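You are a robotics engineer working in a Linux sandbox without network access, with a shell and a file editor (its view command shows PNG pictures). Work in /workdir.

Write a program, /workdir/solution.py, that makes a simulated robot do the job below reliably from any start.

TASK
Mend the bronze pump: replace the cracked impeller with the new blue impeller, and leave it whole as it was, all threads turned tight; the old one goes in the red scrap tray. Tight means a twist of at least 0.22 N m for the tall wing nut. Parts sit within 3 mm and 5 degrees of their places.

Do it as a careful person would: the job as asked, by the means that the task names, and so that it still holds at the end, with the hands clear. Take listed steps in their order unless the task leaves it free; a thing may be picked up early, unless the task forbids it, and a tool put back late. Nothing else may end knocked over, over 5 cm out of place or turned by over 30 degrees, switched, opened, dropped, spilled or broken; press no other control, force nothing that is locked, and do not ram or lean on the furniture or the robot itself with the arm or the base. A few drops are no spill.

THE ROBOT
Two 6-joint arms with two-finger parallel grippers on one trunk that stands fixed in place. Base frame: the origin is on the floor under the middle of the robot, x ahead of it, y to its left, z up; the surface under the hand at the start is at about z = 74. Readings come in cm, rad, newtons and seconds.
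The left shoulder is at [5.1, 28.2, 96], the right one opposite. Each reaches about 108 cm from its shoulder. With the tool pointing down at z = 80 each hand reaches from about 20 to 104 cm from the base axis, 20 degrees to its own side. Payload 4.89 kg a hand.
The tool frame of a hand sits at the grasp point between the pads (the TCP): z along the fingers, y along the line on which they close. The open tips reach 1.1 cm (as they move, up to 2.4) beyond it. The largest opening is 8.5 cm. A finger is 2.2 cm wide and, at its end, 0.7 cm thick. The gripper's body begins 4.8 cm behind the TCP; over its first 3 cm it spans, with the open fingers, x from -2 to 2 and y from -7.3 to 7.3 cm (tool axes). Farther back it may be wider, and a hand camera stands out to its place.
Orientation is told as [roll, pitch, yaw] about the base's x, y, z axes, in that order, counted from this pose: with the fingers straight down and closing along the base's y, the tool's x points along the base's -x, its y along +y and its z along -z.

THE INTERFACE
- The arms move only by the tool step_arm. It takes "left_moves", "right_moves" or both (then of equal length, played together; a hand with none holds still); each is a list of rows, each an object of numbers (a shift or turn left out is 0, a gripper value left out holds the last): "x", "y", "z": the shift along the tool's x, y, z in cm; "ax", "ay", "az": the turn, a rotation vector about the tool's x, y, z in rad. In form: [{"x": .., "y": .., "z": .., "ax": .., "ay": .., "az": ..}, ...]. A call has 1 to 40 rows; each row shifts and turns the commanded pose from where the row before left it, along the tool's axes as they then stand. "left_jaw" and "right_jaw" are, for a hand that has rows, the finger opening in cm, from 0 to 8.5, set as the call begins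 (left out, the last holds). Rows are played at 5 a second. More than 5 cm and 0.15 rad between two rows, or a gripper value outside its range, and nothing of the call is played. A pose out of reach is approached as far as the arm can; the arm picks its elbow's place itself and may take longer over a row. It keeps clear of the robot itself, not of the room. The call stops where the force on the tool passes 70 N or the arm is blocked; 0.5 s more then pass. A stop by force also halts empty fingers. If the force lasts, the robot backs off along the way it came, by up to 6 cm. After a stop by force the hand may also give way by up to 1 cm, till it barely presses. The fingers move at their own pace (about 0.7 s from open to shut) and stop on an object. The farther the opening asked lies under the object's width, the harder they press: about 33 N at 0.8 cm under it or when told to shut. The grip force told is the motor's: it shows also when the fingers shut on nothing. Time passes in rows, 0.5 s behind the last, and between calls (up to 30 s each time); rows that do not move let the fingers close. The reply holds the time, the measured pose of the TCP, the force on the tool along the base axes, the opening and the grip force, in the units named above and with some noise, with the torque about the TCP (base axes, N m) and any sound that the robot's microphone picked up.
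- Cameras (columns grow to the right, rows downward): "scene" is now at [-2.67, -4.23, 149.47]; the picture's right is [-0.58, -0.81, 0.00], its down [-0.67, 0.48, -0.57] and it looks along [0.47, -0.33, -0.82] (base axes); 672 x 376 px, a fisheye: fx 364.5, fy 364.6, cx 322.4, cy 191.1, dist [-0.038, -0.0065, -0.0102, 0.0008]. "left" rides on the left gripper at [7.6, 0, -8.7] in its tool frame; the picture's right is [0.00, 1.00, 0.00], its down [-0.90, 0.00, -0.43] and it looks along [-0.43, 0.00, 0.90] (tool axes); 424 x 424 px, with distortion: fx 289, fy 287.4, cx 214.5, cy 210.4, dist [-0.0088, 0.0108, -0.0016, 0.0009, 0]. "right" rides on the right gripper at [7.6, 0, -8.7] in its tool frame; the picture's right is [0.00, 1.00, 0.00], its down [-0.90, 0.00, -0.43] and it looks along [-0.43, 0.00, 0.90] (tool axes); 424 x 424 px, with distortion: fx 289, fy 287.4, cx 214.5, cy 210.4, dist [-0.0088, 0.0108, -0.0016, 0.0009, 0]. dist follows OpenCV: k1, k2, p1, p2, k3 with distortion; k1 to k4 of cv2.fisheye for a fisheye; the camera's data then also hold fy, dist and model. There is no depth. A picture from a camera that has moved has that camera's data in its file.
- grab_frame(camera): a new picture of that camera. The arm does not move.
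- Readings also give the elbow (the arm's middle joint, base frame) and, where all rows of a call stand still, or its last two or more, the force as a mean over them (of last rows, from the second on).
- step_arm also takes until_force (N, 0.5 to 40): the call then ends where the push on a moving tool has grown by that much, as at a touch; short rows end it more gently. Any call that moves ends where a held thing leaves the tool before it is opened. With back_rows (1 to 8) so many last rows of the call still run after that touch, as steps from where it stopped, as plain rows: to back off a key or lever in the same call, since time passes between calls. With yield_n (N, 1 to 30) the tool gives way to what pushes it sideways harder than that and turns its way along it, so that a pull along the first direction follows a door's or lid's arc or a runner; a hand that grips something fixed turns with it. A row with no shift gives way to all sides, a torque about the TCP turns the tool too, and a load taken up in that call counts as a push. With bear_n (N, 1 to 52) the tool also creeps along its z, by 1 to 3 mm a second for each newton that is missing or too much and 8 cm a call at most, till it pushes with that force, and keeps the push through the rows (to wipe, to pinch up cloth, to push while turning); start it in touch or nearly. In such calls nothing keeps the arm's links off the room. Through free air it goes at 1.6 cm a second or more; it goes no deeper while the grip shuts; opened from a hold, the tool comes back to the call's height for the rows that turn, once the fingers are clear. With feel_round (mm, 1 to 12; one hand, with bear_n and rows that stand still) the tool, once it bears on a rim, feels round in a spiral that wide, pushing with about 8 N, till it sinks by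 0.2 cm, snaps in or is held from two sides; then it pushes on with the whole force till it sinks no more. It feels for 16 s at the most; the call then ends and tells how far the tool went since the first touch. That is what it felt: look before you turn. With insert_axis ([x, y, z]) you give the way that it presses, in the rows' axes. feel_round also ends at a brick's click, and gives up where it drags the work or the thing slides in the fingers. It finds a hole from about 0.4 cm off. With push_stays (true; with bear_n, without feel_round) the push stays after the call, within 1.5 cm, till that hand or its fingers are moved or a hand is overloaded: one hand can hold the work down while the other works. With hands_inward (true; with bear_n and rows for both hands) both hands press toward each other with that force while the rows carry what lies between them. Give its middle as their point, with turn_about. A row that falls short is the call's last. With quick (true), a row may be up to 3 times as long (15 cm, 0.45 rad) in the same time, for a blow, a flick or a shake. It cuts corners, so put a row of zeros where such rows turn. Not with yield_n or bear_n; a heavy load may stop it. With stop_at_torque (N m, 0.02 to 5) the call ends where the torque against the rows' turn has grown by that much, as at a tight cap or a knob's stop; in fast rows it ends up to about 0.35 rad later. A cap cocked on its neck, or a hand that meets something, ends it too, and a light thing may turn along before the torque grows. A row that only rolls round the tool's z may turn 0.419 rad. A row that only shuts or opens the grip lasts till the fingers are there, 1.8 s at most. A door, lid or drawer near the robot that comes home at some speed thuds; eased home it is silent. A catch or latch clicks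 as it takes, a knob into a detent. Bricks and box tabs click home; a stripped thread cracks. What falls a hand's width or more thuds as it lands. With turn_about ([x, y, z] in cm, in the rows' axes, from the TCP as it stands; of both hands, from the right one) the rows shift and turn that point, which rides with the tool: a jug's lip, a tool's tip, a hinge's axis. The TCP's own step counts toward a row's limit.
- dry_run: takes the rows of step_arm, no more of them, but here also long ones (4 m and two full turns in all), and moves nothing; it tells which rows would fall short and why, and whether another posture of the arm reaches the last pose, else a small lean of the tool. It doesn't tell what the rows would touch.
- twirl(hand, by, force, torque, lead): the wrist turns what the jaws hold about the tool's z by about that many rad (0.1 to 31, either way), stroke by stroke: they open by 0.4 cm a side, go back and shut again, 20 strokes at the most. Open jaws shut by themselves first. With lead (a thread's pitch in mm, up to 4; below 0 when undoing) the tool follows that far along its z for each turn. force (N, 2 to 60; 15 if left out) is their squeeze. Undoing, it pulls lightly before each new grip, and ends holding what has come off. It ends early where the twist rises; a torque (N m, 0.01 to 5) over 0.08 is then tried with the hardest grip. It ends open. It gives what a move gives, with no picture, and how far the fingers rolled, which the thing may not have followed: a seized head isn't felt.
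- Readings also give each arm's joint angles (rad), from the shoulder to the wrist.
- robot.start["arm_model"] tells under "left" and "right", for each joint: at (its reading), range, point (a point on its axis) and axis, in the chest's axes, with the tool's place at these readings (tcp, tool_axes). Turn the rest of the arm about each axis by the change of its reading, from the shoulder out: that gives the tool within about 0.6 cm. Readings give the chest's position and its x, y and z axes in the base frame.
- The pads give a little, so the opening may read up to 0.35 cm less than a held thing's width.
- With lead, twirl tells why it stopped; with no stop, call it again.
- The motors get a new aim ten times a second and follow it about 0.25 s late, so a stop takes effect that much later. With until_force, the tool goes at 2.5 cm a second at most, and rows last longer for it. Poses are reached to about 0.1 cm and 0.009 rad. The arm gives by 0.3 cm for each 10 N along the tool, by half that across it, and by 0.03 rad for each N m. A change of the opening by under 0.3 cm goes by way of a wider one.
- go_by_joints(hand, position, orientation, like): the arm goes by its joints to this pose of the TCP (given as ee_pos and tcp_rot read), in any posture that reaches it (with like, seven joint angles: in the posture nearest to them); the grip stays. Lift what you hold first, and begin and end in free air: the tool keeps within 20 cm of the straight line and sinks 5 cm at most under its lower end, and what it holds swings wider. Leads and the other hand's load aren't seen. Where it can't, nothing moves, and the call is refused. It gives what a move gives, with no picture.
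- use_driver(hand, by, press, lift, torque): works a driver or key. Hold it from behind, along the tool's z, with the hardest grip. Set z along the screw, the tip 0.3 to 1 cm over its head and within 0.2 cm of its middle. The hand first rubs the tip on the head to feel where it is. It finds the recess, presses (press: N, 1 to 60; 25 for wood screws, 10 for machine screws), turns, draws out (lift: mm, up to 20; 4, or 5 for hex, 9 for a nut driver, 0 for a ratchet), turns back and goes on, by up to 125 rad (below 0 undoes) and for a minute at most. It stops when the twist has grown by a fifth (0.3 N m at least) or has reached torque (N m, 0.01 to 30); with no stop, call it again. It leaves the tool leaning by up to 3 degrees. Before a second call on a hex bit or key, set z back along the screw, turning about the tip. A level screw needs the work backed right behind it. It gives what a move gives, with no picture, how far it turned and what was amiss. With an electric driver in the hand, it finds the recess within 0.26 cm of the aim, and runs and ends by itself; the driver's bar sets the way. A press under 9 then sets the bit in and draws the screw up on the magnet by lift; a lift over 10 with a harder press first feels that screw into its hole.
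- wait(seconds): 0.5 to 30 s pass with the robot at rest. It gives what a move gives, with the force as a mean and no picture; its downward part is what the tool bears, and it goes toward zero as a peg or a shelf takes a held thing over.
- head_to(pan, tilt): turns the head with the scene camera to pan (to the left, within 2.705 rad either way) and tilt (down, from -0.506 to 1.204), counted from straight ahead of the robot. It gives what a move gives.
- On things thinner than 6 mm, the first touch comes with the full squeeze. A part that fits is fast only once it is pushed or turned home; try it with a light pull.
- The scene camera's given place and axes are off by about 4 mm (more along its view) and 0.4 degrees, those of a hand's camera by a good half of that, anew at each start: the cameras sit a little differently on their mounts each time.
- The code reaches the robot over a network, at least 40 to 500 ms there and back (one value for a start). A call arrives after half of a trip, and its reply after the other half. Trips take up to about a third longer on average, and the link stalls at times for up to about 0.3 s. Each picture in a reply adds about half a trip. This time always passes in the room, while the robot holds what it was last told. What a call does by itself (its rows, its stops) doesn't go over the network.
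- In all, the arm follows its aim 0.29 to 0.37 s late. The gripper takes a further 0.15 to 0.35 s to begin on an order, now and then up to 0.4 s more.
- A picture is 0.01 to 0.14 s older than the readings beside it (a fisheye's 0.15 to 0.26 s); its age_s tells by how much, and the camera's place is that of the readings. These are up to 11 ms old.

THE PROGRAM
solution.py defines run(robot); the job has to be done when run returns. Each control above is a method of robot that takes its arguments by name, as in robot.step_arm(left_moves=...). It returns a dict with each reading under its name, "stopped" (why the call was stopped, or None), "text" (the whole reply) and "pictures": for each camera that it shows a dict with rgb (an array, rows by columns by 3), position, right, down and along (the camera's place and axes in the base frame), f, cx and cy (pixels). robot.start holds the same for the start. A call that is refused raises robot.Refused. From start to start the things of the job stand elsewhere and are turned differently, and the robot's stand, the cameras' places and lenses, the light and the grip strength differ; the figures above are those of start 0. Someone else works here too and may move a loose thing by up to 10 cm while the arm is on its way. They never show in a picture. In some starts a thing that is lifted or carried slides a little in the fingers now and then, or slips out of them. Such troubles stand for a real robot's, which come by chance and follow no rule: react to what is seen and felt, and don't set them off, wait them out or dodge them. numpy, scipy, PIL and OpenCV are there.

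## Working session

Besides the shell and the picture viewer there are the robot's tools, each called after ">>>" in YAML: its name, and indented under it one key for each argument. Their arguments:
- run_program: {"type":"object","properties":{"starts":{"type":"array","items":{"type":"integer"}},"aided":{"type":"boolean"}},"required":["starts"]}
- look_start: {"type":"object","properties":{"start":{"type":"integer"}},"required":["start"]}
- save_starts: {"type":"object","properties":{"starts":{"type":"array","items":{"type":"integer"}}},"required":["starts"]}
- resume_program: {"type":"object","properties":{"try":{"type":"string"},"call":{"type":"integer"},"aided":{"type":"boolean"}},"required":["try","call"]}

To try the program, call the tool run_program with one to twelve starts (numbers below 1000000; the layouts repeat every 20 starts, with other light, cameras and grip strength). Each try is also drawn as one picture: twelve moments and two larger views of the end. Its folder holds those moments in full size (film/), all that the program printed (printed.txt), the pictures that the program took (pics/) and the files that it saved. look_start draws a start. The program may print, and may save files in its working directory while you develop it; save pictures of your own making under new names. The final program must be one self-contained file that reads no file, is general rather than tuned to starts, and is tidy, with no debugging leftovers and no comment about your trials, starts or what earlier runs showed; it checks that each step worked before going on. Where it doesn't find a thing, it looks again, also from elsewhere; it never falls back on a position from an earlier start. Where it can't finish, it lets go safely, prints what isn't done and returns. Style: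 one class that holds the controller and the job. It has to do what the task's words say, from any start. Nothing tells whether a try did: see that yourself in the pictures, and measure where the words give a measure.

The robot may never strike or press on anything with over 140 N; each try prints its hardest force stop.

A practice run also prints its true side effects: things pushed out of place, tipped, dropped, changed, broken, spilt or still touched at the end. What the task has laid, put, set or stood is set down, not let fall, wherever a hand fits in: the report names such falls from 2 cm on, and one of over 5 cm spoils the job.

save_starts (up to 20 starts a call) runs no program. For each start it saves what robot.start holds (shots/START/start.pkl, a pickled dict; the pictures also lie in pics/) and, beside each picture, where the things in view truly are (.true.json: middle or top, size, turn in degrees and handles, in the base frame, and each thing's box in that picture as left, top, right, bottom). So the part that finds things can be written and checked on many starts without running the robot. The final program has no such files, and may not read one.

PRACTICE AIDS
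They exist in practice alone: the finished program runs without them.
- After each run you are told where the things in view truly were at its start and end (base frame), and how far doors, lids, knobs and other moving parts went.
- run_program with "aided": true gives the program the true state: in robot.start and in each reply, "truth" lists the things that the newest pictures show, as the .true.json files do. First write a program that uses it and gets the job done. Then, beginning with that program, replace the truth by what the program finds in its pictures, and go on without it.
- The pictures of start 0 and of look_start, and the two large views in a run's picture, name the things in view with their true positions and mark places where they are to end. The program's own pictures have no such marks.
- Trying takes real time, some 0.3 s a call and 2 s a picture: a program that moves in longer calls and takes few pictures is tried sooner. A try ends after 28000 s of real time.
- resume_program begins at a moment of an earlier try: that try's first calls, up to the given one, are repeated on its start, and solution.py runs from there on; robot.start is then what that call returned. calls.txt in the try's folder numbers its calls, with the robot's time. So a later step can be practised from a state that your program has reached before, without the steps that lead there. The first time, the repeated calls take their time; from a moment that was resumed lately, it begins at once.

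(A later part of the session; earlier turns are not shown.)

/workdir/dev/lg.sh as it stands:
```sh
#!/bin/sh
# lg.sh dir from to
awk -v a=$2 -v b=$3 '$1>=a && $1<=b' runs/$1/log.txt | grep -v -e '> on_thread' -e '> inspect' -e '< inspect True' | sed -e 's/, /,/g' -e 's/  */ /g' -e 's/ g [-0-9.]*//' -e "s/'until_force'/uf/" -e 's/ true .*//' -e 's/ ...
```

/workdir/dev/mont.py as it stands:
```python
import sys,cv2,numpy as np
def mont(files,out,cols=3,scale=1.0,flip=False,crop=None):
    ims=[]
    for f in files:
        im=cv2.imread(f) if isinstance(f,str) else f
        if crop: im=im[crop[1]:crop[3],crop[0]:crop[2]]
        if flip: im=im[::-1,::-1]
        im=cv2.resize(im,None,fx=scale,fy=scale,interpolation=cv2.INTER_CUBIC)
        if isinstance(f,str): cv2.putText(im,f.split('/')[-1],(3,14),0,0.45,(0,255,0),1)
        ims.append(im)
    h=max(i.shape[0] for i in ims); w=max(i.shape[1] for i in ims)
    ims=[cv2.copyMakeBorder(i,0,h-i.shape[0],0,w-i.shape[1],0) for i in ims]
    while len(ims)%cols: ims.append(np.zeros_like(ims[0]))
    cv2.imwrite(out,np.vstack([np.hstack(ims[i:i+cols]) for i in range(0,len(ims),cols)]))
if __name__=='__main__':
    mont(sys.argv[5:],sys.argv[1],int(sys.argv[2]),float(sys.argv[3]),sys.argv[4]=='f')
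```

```bash
cd /workdir && grep -n '=====' runs/013_start1/log.txt | cut -c1-80; dev/lg.sh 013_start1 236 300 260 | grep -v ' q first wing nut 0.[01]'; grep -E '^ *24[6-9]' runs/013_start0/calls.txt | cut -c1-400
```

```text
1:   0    0.0 ===== find the pump, the tray and the new impeller
49:  15   36.0 ===== take off the first wing nut
153:  82  197.9 ===== take off the second wing nut
251: 143  346.4 ===== take off the cover
278: 160  372.1 ===== put the old impeller in the scrap tray
313: 182  407.2 ===== fit the new impeller
344: 203  440.4 ===== put the cover back
372: 221  469.3 ===== screw on the first wing nut
453: 273  570.5 ===== screw on the second wing nut
492: 300  629.1 ===== tighten the first wing nut
 236 488.3 q first wing nut 0.58 [61.866,18.527,82.878] pic 236 err [0.16,0.02,-0.07] yaw 0.9 tilt 0.2/1
 236 488.3 q first wing nut 0.56 [61.869,18.507,82.879] pic 236 err [0.17,0.01,-0.07] yaw 0.8 tilt 0.1/1
 236 488.3 hold shift [-0.003,-0.02,-0.001] deg [0.163,0.078,0.092]
 236 488.3 q pump 0.79 [61.745,13.873,74.05] pic 236 err [0.05,-0.13,0.1] yaw 0.1 tilt 0.0/0
 237 489.8 play 2 [61.84,18.58,86.69,0.007,-0.014,0.009] F [-0.2,0.1,0.2] Mz -0.03 w 3.58 
 238 490.9 play 2 [61.8,18.49,86.8,-0.002,-0.01,0.0] F [-0.4,0.1,-0.5] Mz 0.0 w 3.58 
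 239 494.3 play 17 {uf: 3.0} [61.83,18.56,85.51,0.007,-0.012,0.007] F [1.0,-0.3,0.0] Mz 0.04 w 3.58 stopped in row 14 (left hand): the force on the tool changed by as much as was asked; the commanded pose now lies on the row's line,as far along as the tool got
 240 496.5 play 9 {'bear_n': 4} [61.78,18.48,85.28,-0.009,-0.012,0.874] F [-1.0,0.3,0.4] Mz -0.07 w 2.42 stopped in row 9 (left hand): the held thing left the tool; the commanded pose is now the measured one
 240 496.5 !!!!! the first wing nut slipped out of the fingers
 240 496.5 > recover
 241 498.1 play 4 3.72 [61.79,18.48,85.31,-0.005,-0.01,0.815] F [-0.2,-0.5,0.0] Mz -0.01 w 3.72 
 242 499.4 play 3 [61.78,18.4,90.29,-0.005,-0.01,0.815] F [-0.3,0.0,-0.2] Mz 0.01 w 3.72 
 242 499.4 > start_thread first wing nut
 242 499.4 > locate first wing nut
 243 502.3 play 11 4.8 [61.56,18.4,90.32,0.0,-0.005,0.003] F [-0.7,-0.4,0.0] Mz 0.04 w 4.8 
 244 502.3 q first wing nut 0.63 [61.776,18.505,81.469] pic 244 err [0.18,-0.08,-0.18] yaw 0.5 tilt 0.7/0
 244 502.3 > grasp first wing nut 
 245 504.9 play 7 4.8 [61.89,18.57,88.44,0.002,0.002,-0.394] F [0.2,0.4,-0.1] Mz -0.01 w 4.8 
 246 506.1 play 2 [61.77,18.52,88.35,0.002,0.002,-0.394] F [0.4,-0.7,0.2] Mz -0.01 w 4.8 
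 247 508.6 play 9 {uf: 4} [61.67,18.45,85.42,-0.007,0.002,-0.394] F [0.3,0.6,-0.6] Mz 0.03 w 4.8 
 248 508.6 q first wing nut 0.6 [61.872,18.428,81.469] pic 248 err [0.28,-0.16,-0.18] yaw -0.3 tilt 0.7/0
 249 509.9 play 2 [61.95,18.53,85.34,0.002,0.002,-0.412] F [0.0,0.1,-0.2] Mz -0.02 w 4.8 
 250 511.0 play 2 [61.93,18.47,85.41,0.002,-0.005,-0.405] F [0.2,0.7,-0.1] Mz -0.02 w 4.8 
 251 513.0 play 4 2.7 [61.93,18.46,85.42,0.0,-0.005,-0.407] F [-0.2,0.5,-0.5] Mz -0.05 w 3.56 
 251 513.0 > offer 
 252 515.1 play 7 [61.81,18.49,86.92,0.016,-0.005,0.005] F [0.5,0.2,-0.6] Mz 0.01 w 3.56 
 253 515.1 q first wing nut 0.58 [61.609,18.564,82.851] pic 253 err [0.13,0.01,-0.0] yaw -0.1 tilt 2.3/2
 253 515.1 hold shift [0.161,0.009,0.118] deg [-1.871,0.912,-0.635]
 253 515.1 q pump 0.81 [61.522,14.03,74.05] pic 253 err [0.02,-0.07,0.1] yaw -0.5 tilt 0.0/0
 254 516.6 play 2 [61.52,18.7,86.94,-0.026,-0.021,0.014] F [0.2,0.1,-1.2] Mz 0.0 w 3.56 
 255 517.7 play 2 [61.53,18.69,87.03,-0.016,-0.025,0.014] F [0.6,-0.3,0.1] Mz -0.01 w 3.56 
 256 517.7 q first wing nut 0.5 [61.412,18.633,82.957] pic 256 err [0.11,0.03,0.01] yaw 0.4 tilt 0.3/1
 256 517.7 q first wing nut 0.59 [61.396,18.602,82.933] pic 256 err [0.09,-0.0,-0.02] yaw 0.6 tilt 0.3/1
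 256 517.7 hold shift [0.017,-0.03,0.024] deg [0.031,0.029,-0.152]
 256 517.7 q pump 0.83 [61.508,14.023,74.05] pic 256 err [0.01,-0.08,0.1] yaw -0.3 tilt 0.0/0
 257 521.2 play 17 {uf: 3.0} [61.63,18.65,86.02,-0.024,-0.023,0.014] F [0.4,-0.7,-0.3] Mz -0.02 w 3.56 stopped in row 13 (left hand): the force on the tool changed by as much as was asked; the commanded pose now lies on the row's line,as far along as the tool 
 258 523.6 play 8 {'bear_n': 4} [61.4,18.93,85.75,-0.014,0.012,1.574] F [-6.4,9.3,4.3] Mz -0.03 w 3.56 
 259 527.8 play 17 {'bear_n': 4} [61.37,18.47,85.63,0.007,-0.032,-1.565] F [-6.0,-6.1,4.0] Mz 0.06 w 3.56 
 260 529.3 play 4 [61.37,18.47,85.64,0.009,-0.033,-1.567] F [-3.3,-6.1,-0.1] Mz 0.02 w 3.56 
 261 530.8 play 4 [61.37,18.47,85.64,0.009,-0.033,-1.567] F [-4.0,-5.6,-2.2] Mz 0.04 w 3.56 
 261 530.8 < on_thread True
 262 535.0 play 13 4.8 [61.61,18.71,85.95,-0.021,0.023,1.566] F [0.2,-0.6,-0.6] Mz 0.04 w 4.84 
 263 538.7 play 13 2.7 {'stop_at_torque': 0.1} [61.39,18.74,85.41,-0.002,0.005,-1.569] F [-2.3,3.3,3.6] Mz 0.04 w 3.55 
 264 542.8 play 13 4.8 [61.43,18.58,85.25,0.002,-0.001,1.569] F [1.5,0.3,-0.3] Mz 0.02 w 4.83 
 265 546.2 play 13 2.7 {'stop_at_torque': 0.1} [61.4,18.67,85.4,0.002,-0.004,-1.572] F [0.3,1.4,2.7] Mz 0.02 w 3.54 
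 266 550.0 play 13 4.8 [61.39,18.69,85.42,-0.002,0.0,1.574] F [0.5,1.3,0.0] Mz 0.01 w 4.83 
 267 553.3 play 13 2.7 {'stop_at_torque': 0.1} [61.42,18.65,85.37,-0.003,0.0,-1.569] F [-2.8,5.2,3.1] Mz 0.01 w 3.56 
 268 557.6 play 13 4.8 [61.39,18.56,85.23,0.0,0.0,1.572] F [0.7,0.6,1.3] Mz 0.01 w 4.82 
 269 561.2 play 13 2.7 {'stop_at_torque': 0.1} [61.39,18.72,85.19,-0.002,0.002,-1.574] F [-3.1,3.6,0.9] Mz 0.04 w 3.59 
 270 565.4 play 13 4.8 [61.44,18.64,85.2,0.001,0.0,1.57] F [0.0,0.4,-0.6] Mz 0.03 w 4.85 
 271 567.1 play 13 2.7 {'stop_at_torque': 0.1} [61.4,18.65,85.22,0.002,0.003,1.571] F [-0.6,-0.2,-0.3] Mz 0.04 w 3.57 stopped in row 4 (left hand): the torque grew by the amount asked; the commanded pose is now the measured one
 272 569.2 play 4 4.8 [61.4,18.65,85.22,0.002,0.003,1.571] F [-0.3,0.5,-0.6] Mz 0.01 w 4.84 
 273 570.5 play 3 [61.46,18.53,89.32,0.002,0.003,1.571] F [-0.2,-0.5,-0.4] Mz 0.03 w 4.84 
 273 570.5 ===== screw on the second wing nut
 273 570.5 > start_thread second wing nut
 273 570.5 > locate second wing nut
 274 575.7 play 22 4.8 [61.45,1.17,82.81,0.002,0.004,-0.004] F [0.0,0.0,-0.2] Mz 0.0 w 4.84 
 275 575.7 q second wing nut 0.51 [61.707,0.97,73.935] pic 275 err [0.01,-0.03,-0.02] yaw 0.5 tilt 0.0/0
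 275 575.7 > grasp second wing nut 
 276 577.4 play 3 4.8 [61.85,1.0,80.72,-0.002,-0.005,0.014] F [0.3,-0.3,-0.6] Mz 0.02 w 4.84 
 277 578.6 play 2 [61.63,0.91,80.88,0.002,0.003,0.005] F [0.8,0.0,0.1] Mz -0.03 w 4.84 
 278 579.7 play 2 [61.73,0.97,80.84,0.0,-0.002,0.011] F [-0.3,0.8,-0.5] Mz 0.01 w 4.84 
 279 582.2 play 9 {uf: 4} [61.64,0.99,77.83,0.0,-0.002,0.011] F [0.7,0.2,0.9] Mz 0.03 w 4.84 
 280 582.2 q second wing nut 0.61 [61.766,0.988,73.935] pic 280 err [0.07,-0.01,-0.02] yaw 0.5 tilt 0.0/0
 281 583.5 play 2 [61.75,0.94,77.84,0.0,-0.002,0.011] F [-0.1,0.5,-1.0] Mz -0.02 w 4.84 
 282 584.6 play 2 [61.74,0.94,77.84,0.0,-0.002,0.002] F [0.3,0.5,0.0] Mz 0.0 w 4.84 
 283 586.5 play 4 2.7 [61.79,1.03,77.84,0.0,-0.002,0.002] F [0.0,-1.1,-0.8] Mz -0.03 w 3.58 
 283 586.5 > offer 
 284 588.9 play 8 [61.84,9.35,86.8,0.002,0.002,0.021] F [-1.0,-0.1,-0.5] Mz -0.02 w 3.58 
 285 588.9 q second wing nut 0.51 [61.8,9.357,82.895] pic 285 err [0.11,0.05,-0.06] yaw -0.4 tilt 0.3/0
 285 588.9 q second wing nut 0.57 [61.75,9.302,82.934] pic 285 err [0.07,-0.0,-0.02] yaw 0.1 tilt 0.9/0
 285 588.9 hold shift [0.05,-0.054,-0.039] deg [-0.076,0.686,-0.487]
 285 588.9 q pump 0.82 [61.499,14.04,74.05] pic 285 err [-0.0,-0.06,0.1] yaw 0.5 tilt 0.0/0
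 286 590.4 play 2 [61.63,9.42,86.85,0.002,0.002,0.021] F [0.1,0.3,-0.7] Mz 0.01 w 3.58 
 287 591.5 play 2 [61.63,9.43,86.85,-0.002,-0.005,0.021] F [-0.3,0.3,0.8] Mz -0.03 w 3.58 
 288 594.4 play 16 {uf: 3.0} [61.71,9.45,85.6,-0.002,-0.005,0.021] F [0.7,0.5,-1.7] Mz 0.0 w 3.58 stopped in row 12 (left hand): the force on the tool changed by as much as was asked; the commanded pose now lies on the row's line,as far along as the tool got
 289 596.8 play 8 {'bear_n': 4} [61.62,9.51,85.58,0.0,0.002,1.566] F [-3.2,5.3,2.8] Mz 0.0 w 3.58 
 290 600.9 play 17 {'bear_n': 4} [61.58,9.34,85.51,0.0,-0.004,-1.571] F [-1.9,-2.8,2.8] Mz 0.05 w 3.58 
 291 602.4 play 4 [61.58,9.34,85.51,-0.002,-0.004,-1.573] F [-3.4,-1.0,-1.8] Mz 0.02 w 3.58 
 292 603.9 play 4 [61.58,9.34,85.51,-0.002,-0.005,-1.573] F [0.5,-2.9,-6.5] Mz -0.01 w 3.58 
 292 603.9 < on_thread True
 293 608.3 play 13 4.8 [61.71,9.37,85.78,-0.003,0.0,1.574] F [0.7,-0.1,-0.5] Mz 0.03 w 4.86 
 294 611.6 play 13 2.7 {'stop_at_torque': 0.1} [61.59,9.49,85.44,-0.004,-0.004,-1.576] F [-0.1,1.3,3.4] Mz 0.04 w 3.57 
 295 615.3 play 13 4.8 [61.57,9.46,85.39,-0.002,0.004,1.574] F [0.0,-0.3,-0.5] Mz 0.0 w 4.85 
 296 619.1 play 13 2.7 {'stop_at_torque': 0.1} [61.59,9.46,85.37,0.002,0.005,-1.571] F [-2.2,4.4,0.0] Mz 0.05 w 3.57 
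 297 623.4 play 13 4.8 [61.64,9.33,85.34,0.003,-0.005,1.574] F [0.5,1.0,-0.1] Mz 0.01 w 4.84 
 298 625.8 play 13 2.7 {'stop_at_torque': 0.1} [61.57,9.4,85.39,0.0,0.007,0.999] F [-1.0,-1.1,0.5] Mz 0.11 w 3.55 stopped in row 8 (left hand): the torque grew by the amount asked; the commanded pose is now the measured one
 299 627.7 play 4 4.8 [61.57,9.4,85.39,0.0,0.007,1.087] F [-0.8,0.3,0.3] Mz -0.01 w 4.83 
 300 629.1 play 3 [61.47,9.44,89.37,0.0,0.007,1.087] F [0.1,-0.1,0.1] Mz -0.02 w 4.83 
 300 629.1 ===== tighten the first wing nut
 300 629.1 > locate first wing nut
246 622.3 s grab_frame
247 626.2 s step_arm
248 628.9 s step_arm
249 631.2 s step_arm
```

```bash
cd /workdir && dev/lg.sh 013_start1 300 322 200 ; echo; dev/lg.sh 013_start4 150 170 230; python3 dev/mont.py pics/m1.png 3 1.2 n $(ls runs/013_start4/pics/*.png | tail -4) runs/013_start0/pics/{072,223}_right.png
```

```text
 300 629.1 play 3 [61.47,9.44,89.37,0.0,0.007,1.087] F [0.1,-0.1,0.1] Mz -0.02 w 4.83 
 300 629.1 ===== tighten the first wing nut
 300 629.1 > locate first wing nut
 301 632.8 play 15 4.8 [61.26,18.57,90.25,-0.002,0.0,-0.003] F [-0.4,-0.1,-0.2] Mz -0.03 w 4.83 
 302 632.8 q pump 0.85 [61.461,14.009,74.05] pic 302 err [-0.04,0.01,0.1] yaw 0.2 tilt 0.0/0
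 302 632.8 q first wing nut 0.66 [61.45,18.61,81.356] pic 302 err [0.05,0.01,-0.09] yaw 0.0 tilt 0.0/0
 302 632.8 > wrench first wing nut 
 303 634.7 play 3 2.2 [61.53,18.69,87.73,-0.002,0.0,0.021] F [0.7,0.1,0.2] Mz 0.0 w 2.27 
 304 635.9 play 2 [61.48,18.59,87.8,-0.002,0.0,0.019] F [-0.1,0.2,0.3] Mz 0.02 w 2.27 
 305 637.0 play 2 [61.4,18.64,87.81,-0.002,0.0,0.019] F [0.2,-0.3,-0.5] Mz -0.02 w 2.27 
 306 639.1 play 7 {uf: 4} [61.47,18.63,85.43,0.007,-0.003,0.019] F [0.0,-0.3,0.0] Mz 0.0 w 2.27 
 307 640.2 play 2 [61.48,18.56,85.61,-0.002,0.0,0.011] F [-0.6,0.1,0.0] Mz 0.03 w 2.27 
 308 641.4 play 2 [61.48,18.56,85.61,-0.002,0.0,0.021] F [-0.4,0.2,-0.7] Mz 0.0 w 2.27 
 309 643.7 play 4 0 [61.48,18.62,85.61,0.0,0.0,0.019] F [-0.7,2.8,-0.6] Mz -0.09 w 0.41 
 310 650.3 play 29 0 {'stop_at_torque': 0.36} [61.42,18.59,85.6,-0.004,0.0,-1.18] F [-0.5,-2.8,0.0] Mz -0.01 w 0.41 
 311 652.2 play 4 2.2 [61.46,18.67,85.56,-0.002,0.0,-1.18] F [0.4,0.0,0.0] Mz 0.01 w 2.22 
 312 653.6 play 3 [61.32,18.6,88.6,-0.004,0.0,-1.18] F [0.4,0.9,-0.2] Mz 0.04 w 2.22 
 312 653.6 < wrench (None,np.float64(0.08))
 312 653.6 > locate first wing nut
 313 657.5 play 16 4.8 [61.32,18.58,90.28,0.0,-0.002,0.0] F [0.6,-1.0,0.1] Mz 0.02 w 4.81 
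 314 657.5 q pump 0.85 [61.477,14.016,74.05] pic 314 err [-0.02,0.02,0.1] yaw 0.2 tilt 0.0/0
 314 657.5 q first wing nut 0.63 [61.461,18.616,81.356] pic 314 err [0.06,0.02,-0.09] yaw 0.3 tilt 0.0/0
 314 657.5 > wrench first wing nut 
 315 663.7 play 24 2.2 [61.46,18.67,87.69,0.002,-0.002,1.957] F [-0.2,0.3,-0.4] Mz -0.03 w 2.21 
 316 664.8 play 2 [61.45,18.62,87.79,0.002,-0.002,1.965] F [-0.6,0.0,0.3] Mz 0.0 w 2.21 
 317 665.9 play 2 [61.49,18.6,87.78,-0.002,0.001,1.958] F [-0.2,0.0,0.4] Mz 0.01 w 2.21 
 318 668.1 play 7 {uf: 4} [61.49,18.64,85.53,-0.002,0.001,1.958] F [0.0,0.0,0.1] Mz 0.01 w 2.21 
 319 670.0 play 4 0 [61.43,18.6,85.51,0.0,0.003,1.958] F [-2.9,-0.5,0.3] Mz 0.0 w 0.41 
 320 676.3 play 28 0 {'stop_at_torque': 0.36} [61.38,18.6,85.49,0.002,0.003,0.763] F [-3.2,1.5,0.0] Mz 0.03 w 0.41 
 321 678.2 play 4 2.2 [61.48,18.57,85.49,0.002,0.003,0.763] F [-0.3,0.2,-0.3] Mz -0.01 w 2.22 
 322 679.6 play 3 [61.54,18.75,88.5,0.002,0.003,0.763] F [-0.1,-0.2,-0.2] Mz -0.01 w 2.22 
 322 679.6 < wrench (None,np.float64(0.03))
 322 679.6 > locate first wing nut

 150 354.6 play 2 [66.6,8.98,86.69,0.003,0.002,0.004] F [-0.3,-0.2,-0.7] Mz 0.02 w 4.57 
 151 357.1 play 9 {uf: 4} [66.62,9.03,83.52,-0.005,0.002,-0.004] F [0.4,0.7,0.7] Mz 0.01 w 4.57 
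 152 357.1 q cover 0.78 [66.613,9.037,80.628] pic 152 err [-0.09,0.04,0.03] yaw -0.0 tilt 0.0/0
 153 358.4 play 2 [66.63,9.01,83.71,0.003,0.002,-0.004] F [0.1,0.1,0.3] Mz -0.02 w 4.57 
 154 359.6 play 2 [66.63,9.01,83.7,0.003,0.002,0.005] F [0.6,0.0,0.3] Mz 0.03 w 4.57 
 155 361.7 play 4 1.8 [66.61,9.01,83.71,0.003,-0.007,0.005] F [-1.6,0.0,1.2] Mz -0.06 w 3.29 
 156 363.6 play 6 {uf: 15} [66.6,9.0,85.85,0.003,-0.007,0.005] F [0.6,0.0,-2.9] Mz 0.0 w 3.29 
 156 363.6 > park
 157 366.1 play 13 [49.0,9.91,86.38,-0.004,-0.005,0.0] F [1.6,0.0,0.5] Mz 0.02 w 1.77 stopped in row 10 (right hand): the held thing left the tool; the commanded pose is now the measured one
 157 366.1 !!!!! the cover slipped out of the fingers
 157 366.1 > recover
 158 368.0 play 4 3.07 [49.08,9.96,86.48,-0.004,-0.005,0.001] F [0.8,-0.5,-0.1] Mz 0.05 w 3.07 
 159 369.4 play 3 [48.98,9.98,91.6,-0.002,-0.005,0.001] F [0.3,0.3,0.0] Mz -0.02 w 3.07 
 159 369.4 > locate cover
 160 371.2 play 2 4.6 [48.78,9.85,91.61,-0.002,-0.005,0.001] F [-0.4,-0.6,-0.3] Mz -0.01 w 4.55 
 161 371.2 q cover 0.19 [50.553,11.362,83.298] pic 161 err [-7.34,-0.64,8.8] yaw -36.4 tilt 0.4/8
 161 371.2 < inspect False
 162 373.0 play 4 8.5 [43.68,9.92,94.29,-0.002,0.002,0.002] F [0.1,0.5,0.1] Mz 0.03 w 8.5 
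 163 373.0 q cover 0.85 [57.349,11.982,75.748] pic 163 err [-0.55,-0.02,-0.55] yaw -3.3 tilt 180.0/8
 163 373.0 q cover 0.14 [73.403,5.566,75.748] pic 163 err [15.5,-6.43,-0.55] yaw -36.8 tilt 180.0/8
 163 373.0 q cover 0.0 [73.109,11.805,75.748] pic 163 err [15.21,-0.19,-0.55] yaw -86.8 tilt 180.0/8
 163 373.0 q cover 0.55 [63.23,7.017,75.748] pic 163 err [5.33,-4.98,-0.55] yaw 9.1 tilt 180.0/8
 163 373.0 q cover 0.0 [82.715,9.513,74.028] pic 163 err [24.82,-2.49,-0.47] yaw -43.2 tilt 0.0/8
 163 373.0 q cover 0.0 [88.108,9.041,74.028] pic 163 err [30.21,-2.96,-0.47] yaw -57.0 tilt 0.0/8
 163 373.0 q cover 0.0 [76.881,6.061,74.028] pic 163 err [18.98,-5.94,-0.47] yaw -59.0 tilt 0.0/8
 163 373.0 q cover 0.0 [75.966,11.538,74.028] pic 163 err [18.07,-0.46,-0.47] yaw -74.1 tilt 0.0/8
 164 378.4 play 11 4.6 [57.07,11.87,82.11,0.005,0.003,0.002] F [0.8,1.1,0.0] Mz -0.01 w 4.62 
 165 378.4 q cover 0.75 [57.784,12.141,75.748] pic 165 err [-0.12,0.14,-0.55] yaw -3.4 tilt 180.0/8
 165 378.4 !!!!! the cover has fallen over
 165 378.4 > recover
 166 380.7 play 4 5.92 [57.07,11.87,82.11,0.005,0.003,0.002] F [-0.1,0.0,0.4] Mz 0.02 w 5.95 
 167 382.0 play 3 [56.97,11.99,87.27,0.005,0.003,0.002] F [0.3,-0.4,-1.3] Mz -0.02 w 5.95 
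 167 382.0 > locate cover
 168 383.5 play 4 4.6 [57.68,12.13,82.36,-0.004,0.004,0.002] F [-0.7,0.1,0.6] Mz -0.01 w 4.65 
 169 383.5 q cover 0.8 [57.816,12.174,75.748] pic 169 err [-0.08,0.17,-0.55] yaw -3.2 tilt 180.0/8
 169 383.5 !!!!! the cover has fallen over
 170 390.2 play 28 [47.42,-37.98,103.93,0.001,-0.002,-0.005] F [0.6,-0.6,0.4] Mz 0.03 w 4.65 [ WARN:0@0.056] global loadsave.cpp:275 findDecoder imread_('runs/013_start0/pics/072_right.png'): can't open/read file: check file path/integrity
Traceback (most recent call last):
  File "/workdir/dev/mont.py", line 16, in <module>
    mont(sys.argv[5:],sys.argv[1],int(sys.argv[2]),float(sys.argv[3]),sys.argv[4]=='f')
    ~~~~^^^^^^^^^^^^^^^^^^^^^^^^^^^^^^^^^^^^^^^^^^^^^^^^^^^^^^^^^^^^^^^^^^^^^^^^^^^^^^^
  File "/workdir/dev/mont.py", line 8, in mont
    im=cv2.resize(im,None,fx=scale,fy=scale,interpolation=cv2.INTER_CUBIC)
cv2.error: OpenCV(4.12.0) /io/opencv/modules/imgproc/src/resize.cpp:4208: error: (-215:Assertion failed) !ssize.empty() in function 'resize'
```

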